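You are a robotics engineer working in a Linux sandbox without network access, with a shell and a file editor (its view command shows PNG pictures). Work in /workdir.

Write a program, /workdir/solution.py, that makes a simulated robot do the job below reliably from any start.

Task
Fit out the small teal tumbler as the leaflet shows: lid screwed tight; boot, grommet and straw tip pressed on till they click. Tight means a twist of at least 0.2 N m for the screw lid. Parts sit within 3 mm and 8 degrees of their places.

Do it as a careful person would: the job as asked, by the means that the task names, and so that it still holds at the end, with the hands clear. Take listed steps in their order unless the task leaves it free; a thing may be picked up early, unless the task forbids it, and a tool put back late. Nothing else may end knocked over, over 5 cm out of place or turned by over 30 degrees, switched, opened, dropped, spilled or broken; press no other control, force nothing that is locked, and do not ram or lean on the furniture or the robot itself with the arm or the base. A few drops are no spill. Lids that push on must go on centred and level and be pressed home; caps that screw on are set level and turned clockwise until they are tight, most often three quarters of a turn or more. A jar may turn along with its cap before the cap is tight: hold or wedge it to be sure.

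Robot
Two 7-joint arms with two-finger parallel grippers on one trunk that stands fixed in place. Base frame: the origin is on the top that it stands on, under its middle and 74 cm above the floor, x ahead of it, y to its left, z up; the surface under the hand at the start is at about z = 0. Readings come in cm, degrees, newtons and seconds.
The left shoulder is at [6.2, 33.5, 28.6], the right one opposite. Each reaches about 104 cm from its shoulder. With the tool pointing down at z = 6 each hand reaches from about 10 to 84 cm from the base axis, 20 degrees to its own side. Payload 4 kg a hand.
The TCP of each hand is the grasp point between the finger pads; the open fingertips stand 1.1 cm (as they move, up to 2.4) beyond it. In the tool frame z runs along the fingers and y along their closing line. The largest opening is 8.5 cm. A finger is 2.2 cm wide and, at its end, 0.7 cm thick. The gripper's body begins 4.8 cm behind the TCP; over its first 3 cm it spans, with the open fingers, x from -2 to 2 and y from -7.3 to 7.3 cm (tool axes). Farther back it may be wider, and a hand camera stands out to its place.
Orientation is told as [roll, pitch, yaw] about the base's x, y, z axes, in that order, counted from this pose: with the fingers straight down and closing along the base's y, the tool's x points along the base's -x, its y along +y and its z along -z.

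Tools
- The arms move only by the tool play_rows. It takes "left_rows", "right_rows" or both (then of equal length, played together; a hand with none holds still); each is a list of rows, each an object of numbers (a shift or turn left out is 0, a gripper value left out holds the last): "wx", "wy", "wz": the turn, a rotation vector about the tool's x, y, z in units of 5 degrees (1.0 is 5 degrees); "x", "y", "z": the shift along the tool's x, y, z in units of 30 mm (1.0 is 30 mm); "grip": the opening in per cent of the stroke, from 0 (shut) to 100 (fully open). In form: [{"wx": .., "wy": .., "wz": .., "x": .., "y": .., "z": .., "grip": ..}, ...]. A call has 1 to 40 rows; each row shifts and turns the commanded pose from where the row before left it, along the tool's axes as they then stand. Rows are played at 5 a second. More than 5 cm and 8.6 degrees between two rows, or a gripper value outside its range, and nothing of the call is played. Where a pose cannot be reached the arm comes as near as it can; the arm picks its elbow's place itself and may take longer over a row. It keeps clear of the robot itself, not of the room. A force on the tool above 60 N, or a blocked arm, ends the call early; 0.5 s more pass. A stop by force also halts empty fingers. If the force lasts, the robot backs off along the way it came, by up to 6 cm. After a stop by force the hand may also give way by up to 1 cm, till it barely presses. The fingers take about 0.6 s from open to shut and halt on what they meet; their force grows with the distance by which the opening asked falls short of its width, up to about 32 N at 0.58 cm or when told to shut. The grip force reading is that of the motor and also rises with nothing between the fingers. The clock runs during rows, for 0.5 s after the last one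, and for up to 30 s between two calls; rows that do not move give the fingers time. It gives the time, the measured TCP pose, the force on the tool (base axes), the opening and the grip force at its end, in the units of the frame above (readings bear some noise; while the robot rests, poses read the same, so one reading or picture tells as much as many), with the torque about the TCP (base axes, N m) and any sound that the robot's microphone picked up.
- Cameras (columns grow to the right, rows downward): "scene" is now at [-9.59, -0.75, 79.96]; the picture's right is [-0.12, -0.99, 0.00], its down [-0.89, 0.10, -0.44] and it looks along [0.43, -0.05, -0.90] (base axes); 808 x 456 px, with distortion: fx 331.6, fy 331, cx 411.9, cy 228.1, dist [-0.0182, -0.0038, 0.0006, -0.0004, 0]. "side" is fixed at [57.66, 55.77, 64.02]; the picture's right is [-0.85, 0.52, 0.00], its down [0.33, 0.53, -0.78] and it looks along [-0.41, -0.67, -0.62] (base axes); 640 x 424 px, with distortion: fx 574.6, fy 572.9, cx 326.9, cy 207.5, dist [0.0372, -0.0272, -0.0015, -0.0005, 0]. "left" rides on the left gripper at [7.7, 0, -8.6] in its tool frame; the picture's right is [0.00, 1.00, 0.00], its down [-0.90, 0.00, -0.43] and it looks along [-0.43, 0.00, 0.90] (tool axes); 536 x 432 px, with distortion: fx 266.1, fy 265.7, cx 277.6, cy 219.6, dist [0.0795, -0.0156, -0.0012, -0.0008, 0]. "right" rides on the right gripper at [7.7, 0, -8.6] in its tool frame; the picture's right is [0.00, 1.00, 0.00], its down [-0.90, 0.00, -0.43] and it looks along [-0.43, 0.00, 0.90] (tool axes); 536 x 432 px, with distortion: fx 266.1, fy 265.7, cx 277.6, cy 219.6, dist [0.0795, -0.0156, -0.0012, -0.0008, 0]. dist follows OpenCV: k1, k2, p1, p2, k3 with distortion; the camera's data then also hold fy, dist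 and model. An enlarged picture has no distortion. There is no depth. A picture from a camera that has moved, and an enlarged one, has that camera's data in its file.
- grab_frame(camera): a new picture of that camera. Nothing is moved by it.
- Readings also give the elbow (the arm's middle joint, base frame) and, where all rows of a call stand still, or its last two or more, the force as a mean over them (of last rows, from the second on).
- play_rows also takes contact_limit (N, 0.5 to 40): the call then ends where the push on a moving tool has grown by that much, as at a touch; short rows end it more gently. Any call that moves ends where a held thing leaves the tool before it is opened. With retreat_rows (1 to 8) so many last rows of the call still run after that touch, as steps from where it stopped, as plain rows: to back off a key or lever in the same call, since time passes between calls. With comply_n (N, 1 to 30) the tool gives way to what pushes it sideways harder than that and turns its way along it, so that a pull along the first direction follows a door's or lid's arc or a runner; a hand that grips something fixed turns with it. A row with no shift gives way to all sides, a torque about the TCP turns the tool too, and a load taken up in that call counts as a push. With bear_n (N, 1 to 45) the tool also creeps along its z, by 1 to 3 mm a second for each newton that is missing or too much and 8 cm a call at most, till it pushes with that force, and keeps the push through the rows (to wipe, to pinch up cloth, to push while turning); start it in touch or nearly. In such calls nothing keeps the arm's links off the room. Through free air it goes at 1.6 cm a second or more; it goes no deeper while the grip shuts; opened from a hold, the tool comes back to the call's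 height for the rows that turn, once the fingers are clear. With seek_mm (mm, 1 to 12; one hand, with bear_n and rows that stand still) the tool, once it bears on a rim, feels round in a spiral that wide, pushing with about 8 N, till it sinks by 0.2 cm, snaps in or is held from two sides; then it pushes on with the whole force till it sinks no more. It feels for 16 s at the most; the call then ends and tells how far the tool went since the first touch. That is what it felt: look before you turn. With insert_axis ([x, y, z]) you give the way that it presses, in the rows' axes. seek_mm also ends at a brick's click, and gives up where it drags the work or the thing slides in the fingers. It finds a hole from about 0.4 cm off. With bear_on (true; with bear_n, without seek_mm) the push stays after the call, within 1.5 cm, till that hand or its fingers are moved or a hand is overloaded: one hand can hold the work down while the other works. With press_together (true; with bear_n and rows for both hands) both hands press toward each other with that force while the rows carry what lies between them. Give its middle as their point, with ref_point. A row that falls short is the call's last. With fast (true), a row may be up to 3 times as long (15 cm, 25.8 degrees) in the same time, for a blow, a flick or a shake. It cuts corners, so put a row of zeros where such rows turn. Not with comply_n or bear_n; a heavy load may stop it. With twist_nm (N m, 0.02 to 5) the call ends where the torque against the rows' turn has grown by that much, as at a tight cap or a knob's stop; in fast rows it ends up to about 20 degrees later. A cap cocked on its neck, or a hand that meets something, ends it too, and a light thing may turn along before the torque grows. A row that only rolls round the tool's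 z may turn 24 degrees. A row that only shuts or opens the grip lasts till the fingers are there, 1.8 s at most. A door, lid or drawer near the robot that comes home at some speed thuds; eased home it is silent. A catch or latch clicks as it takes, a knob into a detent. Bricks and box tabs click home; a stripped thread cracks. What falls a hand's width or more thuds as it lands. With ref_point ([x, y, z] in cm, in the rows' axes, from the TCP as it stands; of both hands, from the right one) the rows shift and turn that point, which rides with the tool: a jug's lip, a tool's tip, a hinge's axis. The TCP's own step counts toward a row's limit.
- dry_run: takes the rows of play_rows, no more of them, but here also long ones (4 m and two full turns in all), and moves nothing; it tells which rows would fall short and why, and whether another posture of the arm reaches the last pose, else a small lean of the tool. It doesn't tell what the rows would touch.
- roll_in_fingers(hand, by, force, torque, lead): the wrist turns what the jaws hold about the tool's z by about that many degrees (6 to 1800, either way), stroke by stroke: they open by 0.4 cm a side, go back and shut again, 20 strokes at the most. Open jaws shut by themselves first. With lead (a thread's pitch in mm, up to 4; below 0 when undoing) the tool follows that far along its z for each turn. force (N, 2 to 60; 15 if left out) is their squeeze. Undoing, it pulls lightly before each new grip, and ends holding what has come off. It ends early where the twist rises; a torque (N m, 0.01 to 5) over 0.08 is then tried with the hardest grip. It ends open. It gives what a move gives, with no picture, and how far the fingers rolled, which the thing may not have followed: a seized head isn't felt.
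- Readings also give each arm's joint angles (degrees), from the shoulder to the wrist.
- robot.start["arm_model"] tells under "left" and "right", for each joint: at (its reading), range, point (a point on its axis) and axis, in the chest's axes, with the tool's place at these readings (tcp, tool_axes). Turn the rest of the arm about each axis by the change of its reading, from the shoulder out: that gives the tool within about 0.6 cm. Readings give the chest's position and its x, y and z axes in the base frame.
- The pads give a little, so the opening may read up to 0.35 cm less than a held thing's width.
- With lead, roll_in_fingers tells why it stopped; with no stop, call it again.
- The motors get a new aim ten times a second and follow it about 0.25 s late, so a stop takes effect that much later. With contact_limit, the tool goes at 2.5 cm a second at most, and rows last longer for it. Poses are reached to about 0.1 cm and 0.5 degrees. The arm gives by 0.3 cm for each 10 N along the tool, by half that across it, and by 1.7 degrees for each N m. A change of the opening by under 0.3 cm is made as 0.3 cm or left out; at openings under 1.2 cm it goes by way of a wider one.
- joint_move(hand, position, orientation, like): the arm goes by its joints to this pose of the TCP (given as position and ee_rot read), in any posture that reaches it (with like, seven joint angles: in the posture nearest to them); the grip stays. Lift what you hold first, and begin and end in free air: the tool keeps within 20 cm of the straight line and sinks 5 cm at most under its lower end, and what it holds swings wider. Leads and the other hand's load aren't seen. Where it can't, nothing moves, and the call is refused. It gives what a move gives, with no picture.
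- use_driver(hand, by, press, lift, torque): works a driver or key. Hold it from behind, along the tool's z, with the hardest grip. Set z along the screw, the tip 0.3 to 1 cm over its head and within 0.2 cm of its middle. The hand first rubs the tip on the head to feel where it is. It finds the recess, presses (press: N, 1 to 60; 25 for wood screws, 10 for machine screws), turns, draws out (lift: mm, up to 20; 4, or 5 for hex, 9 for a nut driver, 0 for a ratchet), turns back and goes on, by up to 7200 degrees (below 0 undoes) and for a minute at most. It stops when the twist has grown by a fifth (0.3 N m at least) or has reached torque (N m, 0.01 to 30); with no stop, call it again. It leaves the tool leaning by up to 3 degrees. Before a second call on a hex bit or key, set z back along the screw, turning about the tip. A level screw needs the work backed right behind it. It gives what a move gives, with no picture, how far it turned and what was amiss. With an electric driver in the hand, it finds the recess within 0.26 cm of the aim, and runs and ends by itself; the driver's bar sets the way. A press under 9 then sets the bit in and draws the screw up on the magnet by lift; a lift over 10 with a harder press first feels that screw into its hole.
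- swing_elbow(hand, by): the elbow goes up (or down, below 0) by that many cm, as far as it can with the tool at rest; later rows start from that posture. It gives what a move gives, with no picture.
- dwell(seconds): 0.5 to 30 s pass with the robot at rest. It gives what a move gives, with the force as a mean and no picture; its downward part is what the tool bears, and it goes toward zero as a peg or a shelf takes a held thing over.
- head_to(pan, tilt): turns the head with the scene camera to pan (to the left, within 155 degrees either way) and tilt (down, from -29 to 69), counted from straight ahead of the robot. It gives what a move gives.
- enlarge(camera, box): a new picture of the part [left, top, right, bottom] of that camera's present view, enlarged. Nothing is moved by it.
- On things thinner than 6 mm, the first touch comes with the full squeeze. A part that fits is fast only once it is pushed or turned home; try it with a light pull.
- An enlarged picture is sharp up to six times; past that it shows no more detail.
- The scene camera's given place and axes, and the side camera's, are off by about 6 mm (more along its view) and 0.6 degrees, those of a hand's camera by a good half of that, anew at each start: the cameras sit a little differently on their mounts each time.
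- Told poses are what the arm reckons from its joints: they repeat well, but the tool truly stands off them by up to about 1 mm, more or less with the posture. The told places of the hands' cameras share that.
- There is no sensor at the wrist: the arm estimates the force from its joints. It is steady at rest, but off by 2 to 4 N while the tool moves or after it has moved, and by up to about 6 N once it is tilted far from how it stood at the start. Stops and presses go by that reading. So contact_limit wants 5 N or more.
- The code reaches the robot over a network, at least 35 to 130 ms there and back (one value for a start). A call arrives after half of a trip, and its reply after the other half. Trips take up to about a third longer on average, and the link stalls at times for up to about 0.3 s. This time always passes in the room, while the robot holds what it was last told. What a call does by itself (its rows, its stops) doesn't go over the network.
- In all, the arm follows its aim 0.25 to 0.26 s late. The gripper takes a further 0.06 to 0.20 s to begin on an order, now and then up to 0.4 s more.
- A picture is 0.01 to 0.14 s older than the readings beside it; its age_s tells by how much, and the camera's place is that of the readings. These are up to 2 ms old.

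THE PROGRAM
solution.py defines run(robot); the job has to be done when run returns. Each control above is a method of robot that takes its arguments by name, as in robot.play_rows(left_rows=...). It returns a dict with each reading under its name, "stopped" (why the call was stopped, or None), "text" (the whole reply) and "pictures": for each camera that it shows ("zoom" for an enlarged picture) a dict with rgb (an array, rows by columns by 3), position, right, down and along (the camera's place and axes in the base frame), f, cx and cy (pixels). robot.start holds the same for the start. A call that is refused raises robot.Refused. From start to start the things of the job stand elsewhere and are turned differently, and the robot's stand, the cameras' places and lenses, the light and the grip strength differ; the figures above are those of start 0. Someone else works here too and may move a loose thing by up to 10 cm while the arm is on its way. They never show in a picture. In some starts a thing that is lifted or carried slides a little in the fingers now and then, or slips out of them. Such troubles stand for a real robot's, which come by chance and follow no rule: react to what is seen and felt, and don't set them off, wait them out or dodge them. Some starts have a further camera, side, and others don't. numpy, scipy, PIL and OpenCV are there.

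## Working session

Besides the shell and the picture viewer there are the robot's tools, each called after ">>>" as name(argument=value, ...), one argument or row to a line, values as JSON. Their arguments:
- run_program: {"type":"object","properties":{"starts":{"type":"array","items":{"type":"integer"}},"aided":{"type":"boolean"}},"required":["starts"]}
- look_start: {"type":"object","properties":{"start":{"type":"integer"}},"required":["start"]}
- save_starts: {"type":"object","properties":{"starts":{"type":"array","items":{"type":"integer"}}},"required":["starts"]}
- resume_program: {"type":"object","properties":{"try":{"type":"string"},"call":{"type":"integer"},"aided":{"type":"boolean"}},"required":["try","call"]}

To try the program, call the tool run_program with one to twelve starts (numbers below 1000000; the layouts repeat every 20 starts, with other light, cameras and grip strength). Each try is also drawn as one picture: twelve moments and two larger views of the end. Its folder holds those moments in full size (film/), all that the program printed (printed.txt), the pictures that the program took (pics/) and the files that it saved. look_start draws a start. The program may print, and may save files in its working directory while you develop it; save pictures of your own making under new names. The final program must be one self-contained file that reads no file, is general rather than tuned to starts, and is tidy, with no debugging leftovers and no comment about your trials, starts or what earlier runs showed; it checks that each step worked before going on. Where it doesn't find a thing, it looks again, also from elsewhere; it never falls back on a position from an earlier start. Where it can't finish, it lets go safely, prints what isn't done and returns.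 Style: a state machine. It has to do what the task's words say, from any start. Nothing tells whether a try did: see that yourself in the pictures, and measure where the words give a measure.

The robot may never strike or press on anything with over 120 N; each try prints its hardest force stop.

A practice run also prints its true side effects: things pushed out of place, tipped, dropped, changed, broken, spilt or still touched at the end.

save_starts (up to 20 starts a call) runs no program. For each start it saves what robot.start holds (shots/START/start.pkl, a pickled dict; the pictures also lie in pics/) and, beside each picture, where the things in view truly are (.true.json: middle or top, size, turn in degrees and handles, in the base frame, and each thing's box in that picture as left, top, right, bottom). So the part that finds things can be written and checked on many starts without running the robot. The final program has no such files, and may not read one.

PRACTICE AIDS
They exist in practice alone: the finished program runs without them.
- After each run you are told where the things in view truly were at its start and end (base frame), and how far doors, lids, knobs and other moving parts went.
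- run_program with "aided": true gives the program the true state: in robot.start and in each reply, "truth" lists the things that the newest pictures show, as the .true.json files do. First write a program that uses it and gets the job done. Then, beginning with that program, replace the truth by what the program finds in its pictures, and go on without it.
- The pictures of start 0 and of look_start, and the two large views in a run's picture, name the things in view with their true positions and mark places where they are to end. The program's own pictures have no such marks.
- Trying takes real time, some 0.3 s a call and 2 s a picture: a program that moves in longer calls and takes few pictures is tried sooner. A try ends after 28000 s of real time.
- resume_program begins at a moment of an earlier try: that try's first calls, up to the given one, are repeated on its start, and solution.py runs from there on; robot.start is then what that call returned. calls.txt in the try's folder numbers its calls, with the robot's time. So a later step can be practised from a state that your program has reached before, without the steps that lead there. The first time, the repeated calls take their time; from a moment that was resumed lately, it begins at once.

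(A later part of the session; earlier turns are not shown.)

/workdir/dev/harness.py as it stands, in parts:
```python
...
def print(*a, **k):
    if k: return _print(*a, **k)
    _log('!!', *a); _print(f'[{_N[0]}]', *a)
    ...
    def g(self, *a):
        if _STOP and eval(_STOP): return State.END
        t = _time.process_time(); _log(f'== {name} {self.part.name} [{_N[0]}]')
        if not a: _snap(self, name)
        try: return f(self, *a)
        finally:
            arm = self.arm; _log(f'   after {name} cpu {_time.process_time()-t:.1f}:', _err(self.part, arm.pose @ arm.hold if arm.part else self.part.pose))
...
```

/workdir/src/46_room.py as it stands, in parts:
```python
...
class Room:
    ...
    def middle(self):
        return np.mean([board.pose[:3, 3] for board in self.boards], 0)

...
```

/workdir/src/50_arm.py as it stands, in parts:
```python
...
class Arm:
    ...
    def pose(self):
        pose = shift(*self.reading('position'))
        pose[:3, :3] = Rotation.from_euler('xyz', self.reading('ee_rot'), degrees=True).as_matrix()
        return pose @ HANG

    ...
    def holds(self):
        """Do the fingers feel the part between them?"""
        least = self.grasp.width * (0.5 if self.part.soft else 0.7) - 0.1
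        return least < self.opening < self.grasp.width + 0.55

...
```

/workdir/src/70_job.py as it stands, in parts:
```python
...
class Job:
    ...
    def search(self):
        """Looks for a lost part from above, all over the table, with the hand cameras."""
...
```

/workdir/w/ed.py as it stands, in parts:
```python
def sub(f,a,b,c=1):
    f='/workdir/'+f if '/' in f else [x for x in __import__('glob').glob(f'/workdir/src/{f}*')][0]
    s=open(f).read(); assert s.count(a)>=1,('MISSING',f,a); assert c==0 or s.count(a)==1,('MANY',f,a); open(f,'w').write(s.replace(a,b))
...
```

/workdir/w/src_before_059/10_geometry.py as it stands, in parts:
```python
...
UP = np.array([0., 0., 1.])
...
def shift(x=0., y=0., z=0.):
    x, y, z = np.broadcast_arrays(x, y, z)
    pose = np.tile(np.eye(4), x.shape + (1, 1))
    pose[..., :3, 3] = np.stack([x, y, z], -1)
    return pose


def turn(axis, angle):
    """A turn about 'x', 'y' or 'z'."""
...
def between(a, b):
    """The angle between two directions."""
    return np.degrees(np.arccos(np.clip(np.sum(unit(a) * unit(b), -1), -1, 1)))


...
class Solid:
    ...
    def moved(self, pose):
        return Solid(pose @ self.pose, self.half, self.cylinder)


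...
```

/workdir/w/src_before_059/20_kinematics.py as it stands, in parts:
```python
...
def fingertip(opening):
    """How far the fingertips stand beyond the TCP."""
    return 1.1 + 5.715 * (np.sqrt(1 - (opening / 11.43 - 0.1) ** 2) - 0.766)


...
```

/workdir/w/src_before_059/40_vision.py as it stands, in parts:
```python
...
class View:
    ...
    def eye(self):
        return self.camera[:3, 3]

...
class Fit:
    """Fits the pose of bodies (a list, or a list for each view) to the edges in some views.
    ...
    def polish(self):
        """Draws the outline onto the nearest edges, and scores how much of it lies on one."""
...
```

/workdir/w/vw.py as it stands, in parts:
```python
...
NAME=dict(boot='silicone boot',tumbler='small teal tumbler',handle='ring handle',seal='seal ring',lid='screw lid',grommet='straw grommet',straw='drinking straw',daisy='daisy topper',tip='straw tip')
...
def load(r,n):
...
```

View /workdir/w/m.png

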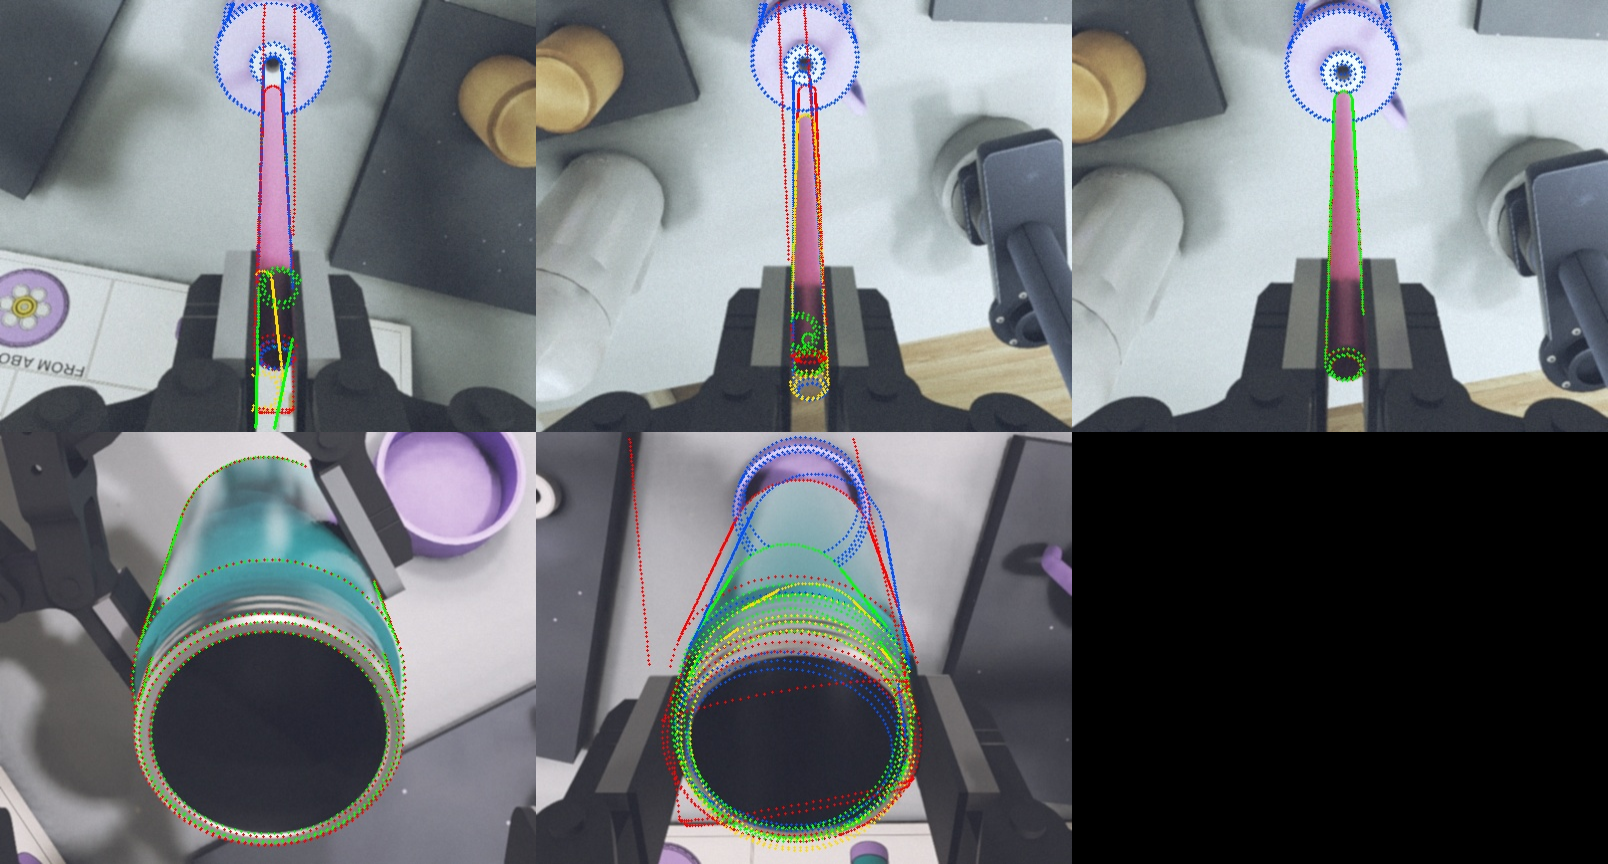

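```bash
cd /workdir; grep -n "def colouring" -A14 src/44_find.py; cat > w/hold_list.py <<'P'
import re,glob,pickle,numpy as np,collections
out=[]
for f in sorted(glob.glob('/workdir/runs/0[4567]*/log.txt')):
    run=f.split('/')[-2]; state=part=None; n=None; L=open(f).read().split('\n')
    for k,l in enumerate(L):
        m=re.match(r'== (\w+) (\w+)',l)
        if m: state,part=m.groups()
        m=re.match(r'  (\d+) enlarge (\w+)',l)
        if m and k+1<len(L) and 'fit see_hold' in L[k+1]:
            j=k+1; sc=[]
            while 'fit see_hold' in L[j]: sc.append(float(L[j].split()[3])); j+=1
            while L[j].startswith('     fit'): j+=1
            e=re.search(r'held \w+ at .*? err \[([^\]]*)\] tilt ([\d.]+)/(\d+)',L[j])
            out.append((run,int(m[1]),m[2],state,part,sc,e and (np.array(e[1].split(),float),float(e[2]),int(e[3]))))
pickle.dump(out,open('/workdir/w/holds.pkl','wb'))
print(len(out),collections.Counter((o[3],o[4]) for o in out))
np.set_printoptions(precision=2,suppress=True)
for o in out:
    if o[6] and (np.linalg.norm(o[6][0][:2])>.45 or abs(o[6][0][2])>.55 or abs(o[6][1]-o[6][2])>4): print(o[0],o[1],o[4],o[5],*o[6])
P
python3 w/hold_list.py
```

```text
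41:def colouring(view, thing, pose, screens):
42-    """The share of the thing's visible surface that has its colour."""
43-    skin = carry(pose, thing.skin)
44-    skin = skin[view.shows(skin, moved(thing.bodies, pose) + screens)]
45-    return view.lookup(view.likeness(thing.colour), view.project(skin)).sum() / max(len(skin), 1)
46-
47-
48-def refit(thing, pose, views, slack, screens=(), tries=1000, enough=0.6):
49-    """Fits a thing near the pose, with slack in the base's axes.
50-
51-    The fit's merit tells how well it matches; it is lower unless enough of the thing shows."""
52-    axes = shift(*thing.middle(pose))
53-    fit = Fit(thing.bodies, pose, views, axes, slack, screens).search(tries).polish()
54-    tint = np.mean([colouring(view, thing, fit.pose, fit.screens) for view in views])
55-    fit.merit = fit.score * (0.5 + 0.5 * tint) * min(1., fit.shown / enough)
1915 Counter({('line_up', 'seal'): 246, ('hand_over', 'tumbler'): 221, ('line_up', 'handle'): 214, ('line_up', 'tip'): 212, ('line_up', 'lid'): 209, ('line_up', 'daisy'): 209, ('line_up', 'grommet'): 188, ('line_up', 'tumbler'): 116, ('line_up', 'straw'): 108, ('hand_over', 'grommet'): 52, ('hand_over', 'handle'): 42, ('line_up', 'boot'): 35, ('hand_over', 'straw'): 31, ('hand_over', 'tip'): 24, ('hand_over', 'seal'): 6, ('hand_over', 'daisy'): 2})
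048_start480 302 grommet [0.62, 0.62, 0.67, 0.6, 0.37, 0.54] [ 0.19  0.12 -0.07] 0.6 8
048_start484 492 daisy [0.77, 0.77] [-0.04 -0.07  0.04] 0.3 180
048_start484 494 daisy [0.76, 0.75] [-0.04 -0.11  0.02] 0.4 180
052_start542 409 grommet [0.55, 0.65, 0.66, 0.61, 0.37, 0.5] [-0.25  0.04 -0.3 ] 5.9 0
054_start561 656 straw [0.66, 0.74] [ 0.23 -0.44  0.53] 0.7 0
054_start561 671 straw [0.56, 0.5, 0.47, 0.65, 0.41, 0.33] [-0.44 -0.12  0.51] 0.6 0
054_start561 687 straw [0.57, 0.52, 0.38, 0.47, 0.11, 0.6] [ 0.06 -0.48  0.51] 0.4 1
054_start567 578 daisy [0.83, 0.83] [ 0.1  -0.03  0.12] 2.7 177
054_start567 580 daisy [0.85, 0.86] [ 0.08 -0.07  0.05] 0.8 179
055_start580 389 straw [0.63, 0.64, 0.23, 0.64, 0.45, 0.25] [-0.07  0.1   0.2 ] 0.5 180
055_start580 652 straw [0.71, 0.7] [-0.19  0.5  -0.9 ] 1.2 1
055_start580 664 straw [0.7, 0.66] [ 0.34  0.47 -0.9 ] 0.5 2
055_start580 675 straw [0.74, 0.7] [ 0.55  0.2  -0.88] 0.3 2
055_start584 467 daisy [0.75, 0.76] [ 0.1  -0.08 -0.09] 4.1 175
055_start584 469 daisy [0.79, 0.8] [ 0.12 -0.12 -0.03] 0.7 179
055_start586 357 straw [0.75, 0.88] [-0.3  -0.47 -0.94] 2.0 0
055_start586 429 daisy [0.8, 0.8] [ 0.16  0.04 -0.05] 3.2 176
055_start586 431 daisy [0.8, 0.8] [ 0.11  0.1  -0.04] 0.3 179
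055_start591 454 daisy [0.75, 0.77] [ 0.12  0.2  -0.05] 5.4 174
055_start591 456 daisy [0.71, 0.72] [ 0.1   0.2  -0.08] 1.1 179
055_start595 578 daisy [0.71, 0.72] [-0.1 -0.1 -0.1] 2.3 178
055_start595 580 daisy [0.72, 0.73] [-0.07 -0.12 -0.08] 0.1 180
055_start595 628 daisy [0.76, 0.76] [ 0.05 -0.06 -0.04] 2.5 177
055_start595 630 daisy [0.74, 0.73] [-0.01 -0.1   0.  ] 0.3 179
057_start628 290 grommet [0.73, 0.75] [ 0.14  0.18 -0.04] 2.0 7
057_start631 457 straw [0.54, 0.69] [-0.12 -0.4  -0.7 ] 1.9 0
058_start652 331 grommet [0.62, 0.7, 0.58, 0.59, 0.5, 0.43] [-0.04 -0.05  0.12] 0.3 7
060_start665 101 handle [0.69, 0.69] [-0.08  0.47  0.05] 0.9 0
060_start665 103 handle [0.61, 0.6, 0.33, 0.38, 0.17, 0.3] [-0.11  0.49  0.04] 1.0 0
060_start666 192 handle [0.54, 0.58, 0.29, 0.58, 0.12, 0.31] [ 0.47 -0.33  0.1 ] 0.9 1
060_start666 194 handle [0.54, 0.55, 0.37, 0.38, 0.19, 0.3] [ 0.4  -0.25  0.06] 1.0 1
063_start716 113 tumbler [0.59, 0.57, 0.35, 0.4, 0.08, 0.43] [-0.3  -0.48 -1.14] 1.1 2
072_start753 93 tumbler [0.36, 0.55, 0.33, 0.56, 0.26, 0.45] [ 1.2  -0.08 -0.12] 13.8 0
072_start754 370 straw [0.46, 0.62, 0.62, 0.36, 0.43, 0.56] [-0.15 -0.03 -0.89] 6.2 1
072_start754 386 straw [0.38, 0.64, 0.39, 0.61, 0.32, 0.49] [-0.62  0.25 -0.98] 4.4 7
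072_start754 399 straw [0.67, 0.66] [-0.63  0.19 -1.06] 0.3 2
072_start754 412 straw [0.66, 0.66] [-0.61  0.06 -1.09] 0.2 2
072_start754 425 straw [0.7, 0.76] [-0.47  0.4  -1.06] 0.1 2
```

```bash
cd /workdir; cat > w/hold_b.py <<'P'
exec(open('w/vw.py').read())
out=pickle.load(open('w/holds.pkl','rb')); part_i=int(sys.argv[1])
rng=np.random.default_rng(0)
cases=[o for o in out if o[3]=='line_up' and o[6] and o[0]>'050' and 'start716' not in o[0]]
cases=[o for o in cases if len(o[5])>2 or o[5][1]>o[5][0]+.05 or rng.random()<.1]
def old(load,view,axes,play=(.15,.08,.01)):
    fit = Fit(load, np.eye(4), [view], axes, (*play, 1., 1., 2.)).search().polish()
    for swing in (0, 25, -25, 50, -50):
        swung = axes @ turn('y', swing) @ inv(axes)
        slid = Fit(load, swung, [view], axes, (.6, .15, .7, 5., 12., 8.)).search().polish()
        if slid.score > fit.score + (0.15 if swing else 0.08) and slid.support > 0.6 * fit.support: fit = slid
        if fit.score > 0.65: break
    return fit
def new(load,view,axes,play=(.15,.08,.01)):
    fit = Fit(load, np.eye(4), [view], axes, (*play, 1., 1., 2.)).search().polish()
    for k,(swing,slack,gain) in enumerate([(0,(.3,.15,.4,1.,1.5,2.),.08)]+[(s,(.6, .15, .7, 5., 12., 8.),.15 if s else .08) for s in (0, 25, -25, 50, -50)]):
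        swung = axes @ turn('y', swing) @ inv(axes)
        slid = Fit(load, swung, [view], axes, slack).search().polish()
        if slid.score > fit.score + gain and slid.support > 0.6 * fit.support: fit = slid
        if fit.score > 0.65 and k: break
    return fit
res=[]
for run,n,side,state,name,sc,e in cases[part_i::2]:
    try: v,room,D=load(run,n)
    except Exception as x: continue
    p,o,h=D['tools'][side]; part=room.named[name]; t=D['truth'].get(NAME[name])
    if h is None or not t: continue
    ws=[g.width for g in part.grasps]; w=min(ws,key=lambda w:abs(w-o))
    squash=np.diag([1.,min(1.,o/w) if part.soft else 1.,1.,1.]); L=moved(part.bodies,p@squash@h); axes=p@shift(z=fingertip(o)-.6); row=[run,n,name]
    for f in (old,new):
        fit=f(L,v,axes); pose=fit.pose@p@h; d=part.middle(pose)-t['centre']; tl=between(pose[:3,2],UP)
        row.append((round(fit.score,2),round(norm(d[:2]),2),round(d[2],2),round(abs(min(tl,180-tl)-min(t['tilt'],180-t['tilt'])),1)))
    res.append(row)
pickle.dump(res,open(f'w/hb{part_i}.pkl','wb'))
P
export OMP_NUM_THREADS=1 OPENBLAS_NUM_THREADS=1; time (python3 w/hold_b.py 0 & python3 w/hold_b.py 1; wait); python3 - <<'P'
import pickle,numpy as np
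R=sum((pickle.load(open(f'/workdir/w/hb{k}.pkl','rb')) for k in (0,1)),[]); print(len(R))
for name in sorted({r[2] for r in R}):
    A=np.abs(np.array([r[3:] for r in R if r[2]==name],float)); print(name,len(A),A.mean(0).round(2).tolist(),A.max(0)[:,1:].round(2).tolist())
for r in R:
    a,b=np.abs(np.array(r[3:],float))
    if abs(a[1]-b[1])>.15 or abs(a[2]-b[2])>.25 or abs(a[3]-b[3])>2: print(r[:3],*[tuple(map(float,x)) for x in r[3:]])
P
```

```text
316
daisy 19 [[0.74, 0.15, 0.05, 0.43], [0.74, 0.15, 0.05, 0.38]] [[0.26, 0.11, 1.0], [0.26, 0.11, 1.0]]
grommet 59 [[0.49, 0.15, 0.14, 2.33], [0.49, 0.15, 0.13, 2.25]] [[0.57, 1.52, 49.7], [0.57, 1.05, 49.7]]
handle 62 [[0.71, 0.19, 0.08, 0.41], [0.71, 0.19, 0.08, 0.42]] [[0.57, 0.2, 1.5], [0.57, 0.2, 1.5]]
lid 23 [[0.75, 0.12, 0.04, 0.36], [0.76, 0.12, 0.05, 0.35]] [[0.29, 0.14, 0.7], [0.29, 0.14, 0.7]]
seal 29 [[0.8, 0.1, 0.05, 0.44], [0.8, 0.1, 0.05, 0.46]] [[0.23, 0.18, 1.6], [0.23, 0.18, 1.6]]
straw 23 [[0.66, 0.25, 0.31, 0.93], [0.66, 0.22, 0.28, 0.89]] [[0.67, 1.06, 5.2], [0.89, 1.29, 5.2]]
tip 31 [[0.75, 0.14, 0.08, 0.4], [0.75, 0.14, 0.08, 0.48]] [[0.26, 0.24, 1.5], [0.26, 0.24, 1.5]]
tumbler 70 [[0.65, 0.2, 0.22, 0.7], [0.66, 0.18, 0.22, 0.49]] [[1.21, 0.35, 13.8], [0.35, 0.35, 2.0]]
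['055_start586', 357, 'straw'] (0.88, 0.56, -0.94, 2.0) (0.84, 0.4, -0.68, 1.4)
['057_start612', 277, 'grommet'] (0.34, 0.45, 0.08, 8.9) (0.34, 0.46, 0.09, 3.2)
['057_start631', 457, 'straw'] (0.69, 0.42, -0.7, 1.9) (0.63, 0.17, -0.23, 0.8)
['072_start753', 93, 'tumbler'] (0.55, 1.21, -0.12, 13.8) (0.6, 0.3, 0.16, 0.3)
['072_start754', 386, 'straw'] (0.64, 0.67, -0.98, 2.6) (0.65, 0.89, -1.29, 3.3)
['054_start561', 656, 'straw'] (0.66, 0.5, 0.53, 0.7) (0.75, 0.14, -0.03, 0.6)
['058_start652', 331, 'grommet'] (0.33, 0.26, -1.52, 4.3) (0.29, 0.21, 0.45, 5.7)
real	1m19.438s
user	1m55.260s
sys	0m1.229s
```

```bash
cd /workdir && ls src w | head -100 && wc -l src/* && cat build.sh
```

```text
src:
00_head.py
10_geometry.py
20_kinematics.py
30_shapes.py
40_vision.py
42_things.py
44_find.py
46_room.py
50_arm.py
60_plans.py
70_job.py

w:
a.png
a1.py
a2.py
all.txt
b.png
bias.py
bias2.py
bows.pkl
c0.txt
c1.txt
cal.pkl
cal.py
cal2.py
cal3.py
daisy.py
dm.py
e.py
e1.py
e2.py
e27.py
e28.py
e29.py
e3.py
e30.py
e31.py
e32.py
e33.py
e34.py
e35.py
e4.py
e40.py
e41.py
e42.py
e43.py
e44.py
e45.py
e46.py
e47.py
e5.py
ed.py
exp.py
f1.py
f2.py
f3.py
f4.py
final_049.py
final_056.py
final_061.py
final_064.py
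final_072.py
fm.py
grid.png
hb0.pkl
hb1.pkl
hold_b.py
hold_list.py
holds.pkl
hues.pkl
ins.py
k.py
lay.py
leaf.png
lg.sh
lint.py
m.png
m1.png
o1.txt
o2.txt
others.py
pm.py
r0.txt
r1.txt
r3.py
raw.py
reach.py
reach2.py
s1.py
s2.py
s3.py
s4.py
s5.py
s535.py
slides.py
spots.py
src_before_027
src_before_032
    24 src/00_head.py
    90 src/10_geometry.py
   107 src/20_kinematics.py
   184 src/30_shapes.py
   219 src/40_vision.py
   196 src/42_things.py
   127 src/44_find.py
   332 src/46_room.py
   369 src/50_arm.py
   294 src/60_plans.py
   672 src/70_job.py
  2614 total
#!/bin/bash
# build.sh [dev [RUN:CALL|- [stop expression] [extra file]]]
cd /workdir; cat src/*.py > solution.py
if [ "$1" = dev ]; then
  cat dev/harness.py >> solution.py
  if [ -n "$2" ] && [ "$2" != - ]; then
    f=$(ls -t runs/${2%:*}*/state_$(printf %04d ${2#*:})_*.pkl | head -1); echo $f
    python3 -c "import zlib,base64,sys; print('\n_RESUME =',base64.b64encode(zlib.compress(open('$f','rb').read())))" >> solution.py
  fi
  [ -n "$3" ] && printf '\n_STOP = """%s"""\n' "$3" >> solution.py
  [ -n "$4" ] && cat "$4" >> solution.py
fi
python3 -m py_compile solution.py && wc -l solution.py
```

```bash
cd /workdir && cat w/hold_b.py | head -120; grep -n "def see_hold" -A70 src/50_arm.py; grep -n "def cup_has_risen" -A32 src/46_room.py
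```

```text
exec(open('w/vw.py').read())
out=pickle.load(open('w/holds.pkl','rb')); part_i=int(sys.argv[1])
rng=np.random.default_rng(0)
cases=[o for o in out if o[3]=='line_up' and o[6] and o[0]>'050' and 'start716' not in o[0]]
cases=[o for o in cases if len(o[5])>2 or o[5][1]>o[5][0]+.05 or rng.random()<.1]
def old(load,view,axes,play=(.15,.08,.01)):
    fit = Fit(load, np.eye(4), [view], axes, (*play, 1., 1., 2.)).search().polish()
    for swing in (0, 25, -25, 50, -50):
        swung = axes @ turn('y', swing) @ inv(axes)
        slid = Fit(load, swung, [view], axes, (.6, .15, .7, 5., 12., 8.)).search().polish()
        if slid.score > fit.score + (0.15 if swing else 0.08) and slid.support > 0.6 * fit.support: fit = slid
        if fit.score > 0.65: break
    return fit
def new(load,view,axes,play=(.15,.08,.01)):
    fit = Fit(load, np.eye(4), [view], axes, (*play, 1., 1., 2.)).search().polish()
    for k,(swing,slack,gain) in enumerate([(0,(.3,.15,.4,1.,1.5,2.),.08)]+[(s,(.6, .15, .7, 5., 12., 8.),.15 if s else .08) for s in (0, 25, -25, 50, -50)]):
        swung = axes @ turn('y', swing) @ inv(axes)
        slid = Fit(load, swung, [view], axes, slack).search().polish()
        if slid.score > fit.score + gain and slid.support > 0.6 * fit.support: fit = slid
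        if fit.score > 0.65 and k: break
    return fit
res=[]
for run,n,side,state,name,sc,e in cases[part_i::2]:
    try: v,room,D=load(run,n)
    except Exception as x: continue
    p,o,h=D['tools'][side]; part=room.named[name]; t=D['truth'].get(NAME[name])
    if h is None or not t: continue
    ws=[g.width for g in part.grasps]; w=min(ws,key=lambda w:abs(w-o))
    squash=np.diag([1.,min(1.,o/w) if part.soft else 1.,1.,1.]); L=moved(part.bodies,p@squash@h); axes=p@shift(z=fingertip(o)-.6); row=[run,n,name]
    for f in (old,new):
        fit=f(L,v,axes); pose=fit.pose@p@h; d=part.middle(pose)-t['centre']; tl=between(pose[:3,2],UP)
        row.append((round(fit.score,2),round(norm(d[:2]),2),round(d[2],2),round(abs(min(tl,180-tl)-min(t['tilt'],180-t['tilt'])),1)))
    res.append(row)
pickle.dump(res,open(f'w/hb{part_i}.pkl','wb'))
123:    def see_hold(self, view, play=(.15, .08, .01)):
124-        """Measures how the part sits in the fingers: nearly as before, unless it is seen to have slid."""
125-        axes = self.pose @ shift(z=fingertip(self.opening) - 0.6)
126-        fit = Fit(self.load(), np.eye(4), [view], axes, (*play, 1., 1., 2.)).search().polish()
127-        for swing in (0, 25, -25, 50, -50):
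128-            swung = axes @ turn('y', swing) @ inv(axes)
129-            slid = Fit(self.load(), swung, [view], axes, (.6, .15, .7, 5., 12., 8.)).search().polish()
130-            if slid.score > fit.score + (0.15 if swing else 0.08) and slid.support > 0.6 * fit.support:
131-                fit = slid
132-            if fit.score > 0.65:
133-                break
134-        if fit.score < 0.4:
135-            self.misses += 1
136-            raise Trouble(f'the {self.part.name} is not seen in the fingers')
137-        self.hold = inv(self.pose) @ fit.pose @ self.pose @ self.hold
138-
139-    def load_points(self):
140-        return around(carry(self.pose @ self.hold, self.part.hull), 0.8)
141-
142-    # ---- planning
143-
144-    def tool_balls(self):
145-        """The hand with its load."""
146-        balls = hand_balls(self.opening)
147-        if self.part:
148-            balls = np.concatenate([balls, place_balls(self.hold, self.part.balls)])
149-        return balls
150-
151-    def body_balls(self):
152-        return np.concatenate([place_balls(self.pose, self.tool_balls()),
153-                               link_balls(self.side, self.joints)])
154-
155-    def link_gap(self, joints, solids):
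156-        return gap_to_solids(link_balls(self.side, joints), solids + self.room.trunk(self.side))
157-
158-    def postures(self, poses, solids):
159-        """For each run of tool poses (n x m x 4 x 4): the best joints at its first pose, and
160-        the cost of going through it with that swing of the elbow."""
161-        joints = inverse(self.side, poses[:, :, None], SWINGS)
162-        cost = strain(joints).max(1) + ((SWINGS - 20) / 60) ** 2
163-        cost[np.abs(np.diff(joints, axis=1)).max((1, 3), initial=0) > 100] = np.inf
164-        cost += np.maximum(0, 4 - self.link_gap(joints, solids).min(1)) ** 4 / 16
165-        cost += self.whim * self.chance.random(cost.shape[:1] + (1,))
166-        best = np.argmin(cost, 1)
167-        rows = np.arange(len(poses))
168-        return joints[rows, 0, best], cost[rows, best]
169-
170-    def gaps(self, joints, solids):
171-        """How far the arm and its load keep from everything, in each posture."""
172-        tool = place_balls(forward(self.side, joints)[2], self.tool_balls())
173-        whole = np.concatenate([tool, link_balls(self.side, joints)], -2)
174-        return np.min([gap_to_solids(tool, solids + self.room.trunk()),
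175-                       self.link_gap(joints, solids),
176-                       gap_to_balls(whole, self.other.body_balls()) - 1.], 0)
177-
178-    def waypoints(self, start, goal):
179-        """Postures that may lie on the way: off both ends, between them, on the trail, at rest, and some by chance."""
180-        def nearby(joints, by, back=0.):
181-            choice = inverse(self.side, shift(*by) @ forward(self.side, joints)[2] @ shift(z=-back), SWINGS)
182-            return choice[np.argmin(np.abs(choice - joints).sum(1) + strain(choice))]
183-
184-        ends = [nearby(joints, up * UP, back) for joints in (start, goal)
185-                for up, back in ((3, 0), (7, 0), (12, 0), (18, 0), (25, 0), (0, 3), (0, 7), (6, 6))]
186-        middles = [nearby(start + (goal - start) * t, up * UP) for t in (0.3, 0.5, 0.7) for up in (5, 12, 20)]
187-        chances = [nearby(start + (goal - start) * t, self.chance.uniform((-30, -15, -5), (8, 15, 25)))
188-                   for t in np.linspace(0, 1, 40)]
189-        chances += [nearby(joints, self.chance.uniform((-10, -14, 0), (14, 14, 12))) for joints in (start, goal) * 20]
190-        chances += [middles[4] + self.chance.normal(0, spread, 7) for spread in range(10, 50)]
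191-        postures = np.array(ends + middles + self.trail + [self.rest_joints()] + chances)
192-        tips = forward(self.side, postures)[2][:, :3, 3]
193-        rear = min(10, tips[0, 0] - 5, tips[len(ends) // 2, 0] - 5)
165:    def cup_has_risen(self, view, rise, screens):
166-        """Does a hand camera show the tumbler that much higher than it stood?"""
167-        cup = self.cup([part for part in self.fitted()[:6] if part.period is None])
168-        stood, risen = (refit(cup, shift(z=lift) @ cup.pose, [view], (.4, .4, .3, 1., 1., 0.), screens, 2000).score
169-                        for lift in (0., rise))
170-        return risen > max(0.4, stood + 0.2)
171-
172-    def find_cup(self, views):
173-        """Looks for the tumbler anywhere in the views. Tells whether it is there."""
174-        cup = self.cup(self.stack())
175-        fits = find(cup, views, self.resting(cup, cup.rests),
176-                    lambda points, pose: self.may_lie(cup, points, pose) & self.in_work_area(points),
177-                    [LEVEL], self.screens(self.parts), count=6)
178-        if not fits or fits[0].merit < 0.3:
179-            return False
180-        level = BOARD_TOP * (self.off_boards(fits[0].pose[:3, 3]) < 0)
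181-        self.move_cup(upright(fits[0].pose, level) @ inv(cup.pose))
182-        return True
183-
184-    def look_on_cup(self, part, view):
185-        """The part's pose on the tumbler: where it is thought to be, or any way up on the top; else None."""
186-        least = 0.57 if part.name in ('seal', 'lid') else 0.35      # these two resemble the bare neck
187-        screens = self.screens([part])
188-        close, loose = (refit(part, part.pose, [view], slack, screens, 2000, 0.25)
189-                        for slack in ((.03, .03, .3, .5, .5, 10.), (.4, .4, .4, 8., 8., 10.)))
190-        fit = loose if loose.merit > close.merit + 0.1 else close
191-        if fit.merit > least + 0.12:
192-            return fit.pose
193-        strays = self.strays(part, part.seat, view, screens)
194-        if part.name == 'handle':
195-            strays += by_ring(part, lambda ring: self.strays(ring, part.seat, view, screens))
196-        stray = max(strays, key=worth, default=None)
197-        if stray and stray.merit > max(fit.merit + 0.15, 0.55):
```

```bash
cd /workdir && cat w/ed.py && python3 - <<'EOF'
exec(open('w/ed.py').read())
sub('50',"""        for swing in (0, 25, -25, 50, -50):
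            swung""","""        shifted = Fit(self.load(), np.eye(4), [view], axes, (.3, .15, .4, 1., 1.5, 2.)).search().polish()
        if shifted.score > fit.score + 0.08 and shifted.support > 0.6 * fit.support:
            fit = shifted
        for swing in (0, 25, -25, 50, -50):
            swung""")
sub('46',"return risen > max(0.4, stood + 0.2)","return risen > max(0.55, stood + 0.2)")
EOF
./build.sh && python3 w/lint.py; cp solution.py w/final_073.py; diff w/final_072.py w/final_073.py
```

```text
def sub(f,a,b,c=1):
    f='/workdir/'+f if '/' in f else [x for x in __import__('glob').glob(f'/workdir/src/{f}*')][0]
    s=open(f).read(); assert s.count(a)>=1,('MISSING',f,a); assert c==0 or s.count(a)==1,('MANY',f,a); open(f,'w').write(s.replace(a,b))
def cut(f,a,b,new):
    import glob; f=glob.glob(f'/workdir/src/{f}*')[0]; s=open(f).read(); i=s.index(a); j=s.index(b,i) if b else len(s); open(f,'w').write(s[:i]+new+s[j:])
2617 solution.py
unused arg hides eye 253
unused arg outline eye 268
1117c1117
<         return risen > max(0.4, stood + 0.2)
---
>         return risen > max(0.55, stood + 0.2)
1405a1406,1408
>         shifted = Fit(self.load(), np.eye(4), [view], axes, (.3, .15, .4, 1., 1.5, 2.)).search().polish()
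>         if shifted.score > fit.score + 0.08 and shifted.support > 0.6 * fit.support:
>             fit = shifted
```

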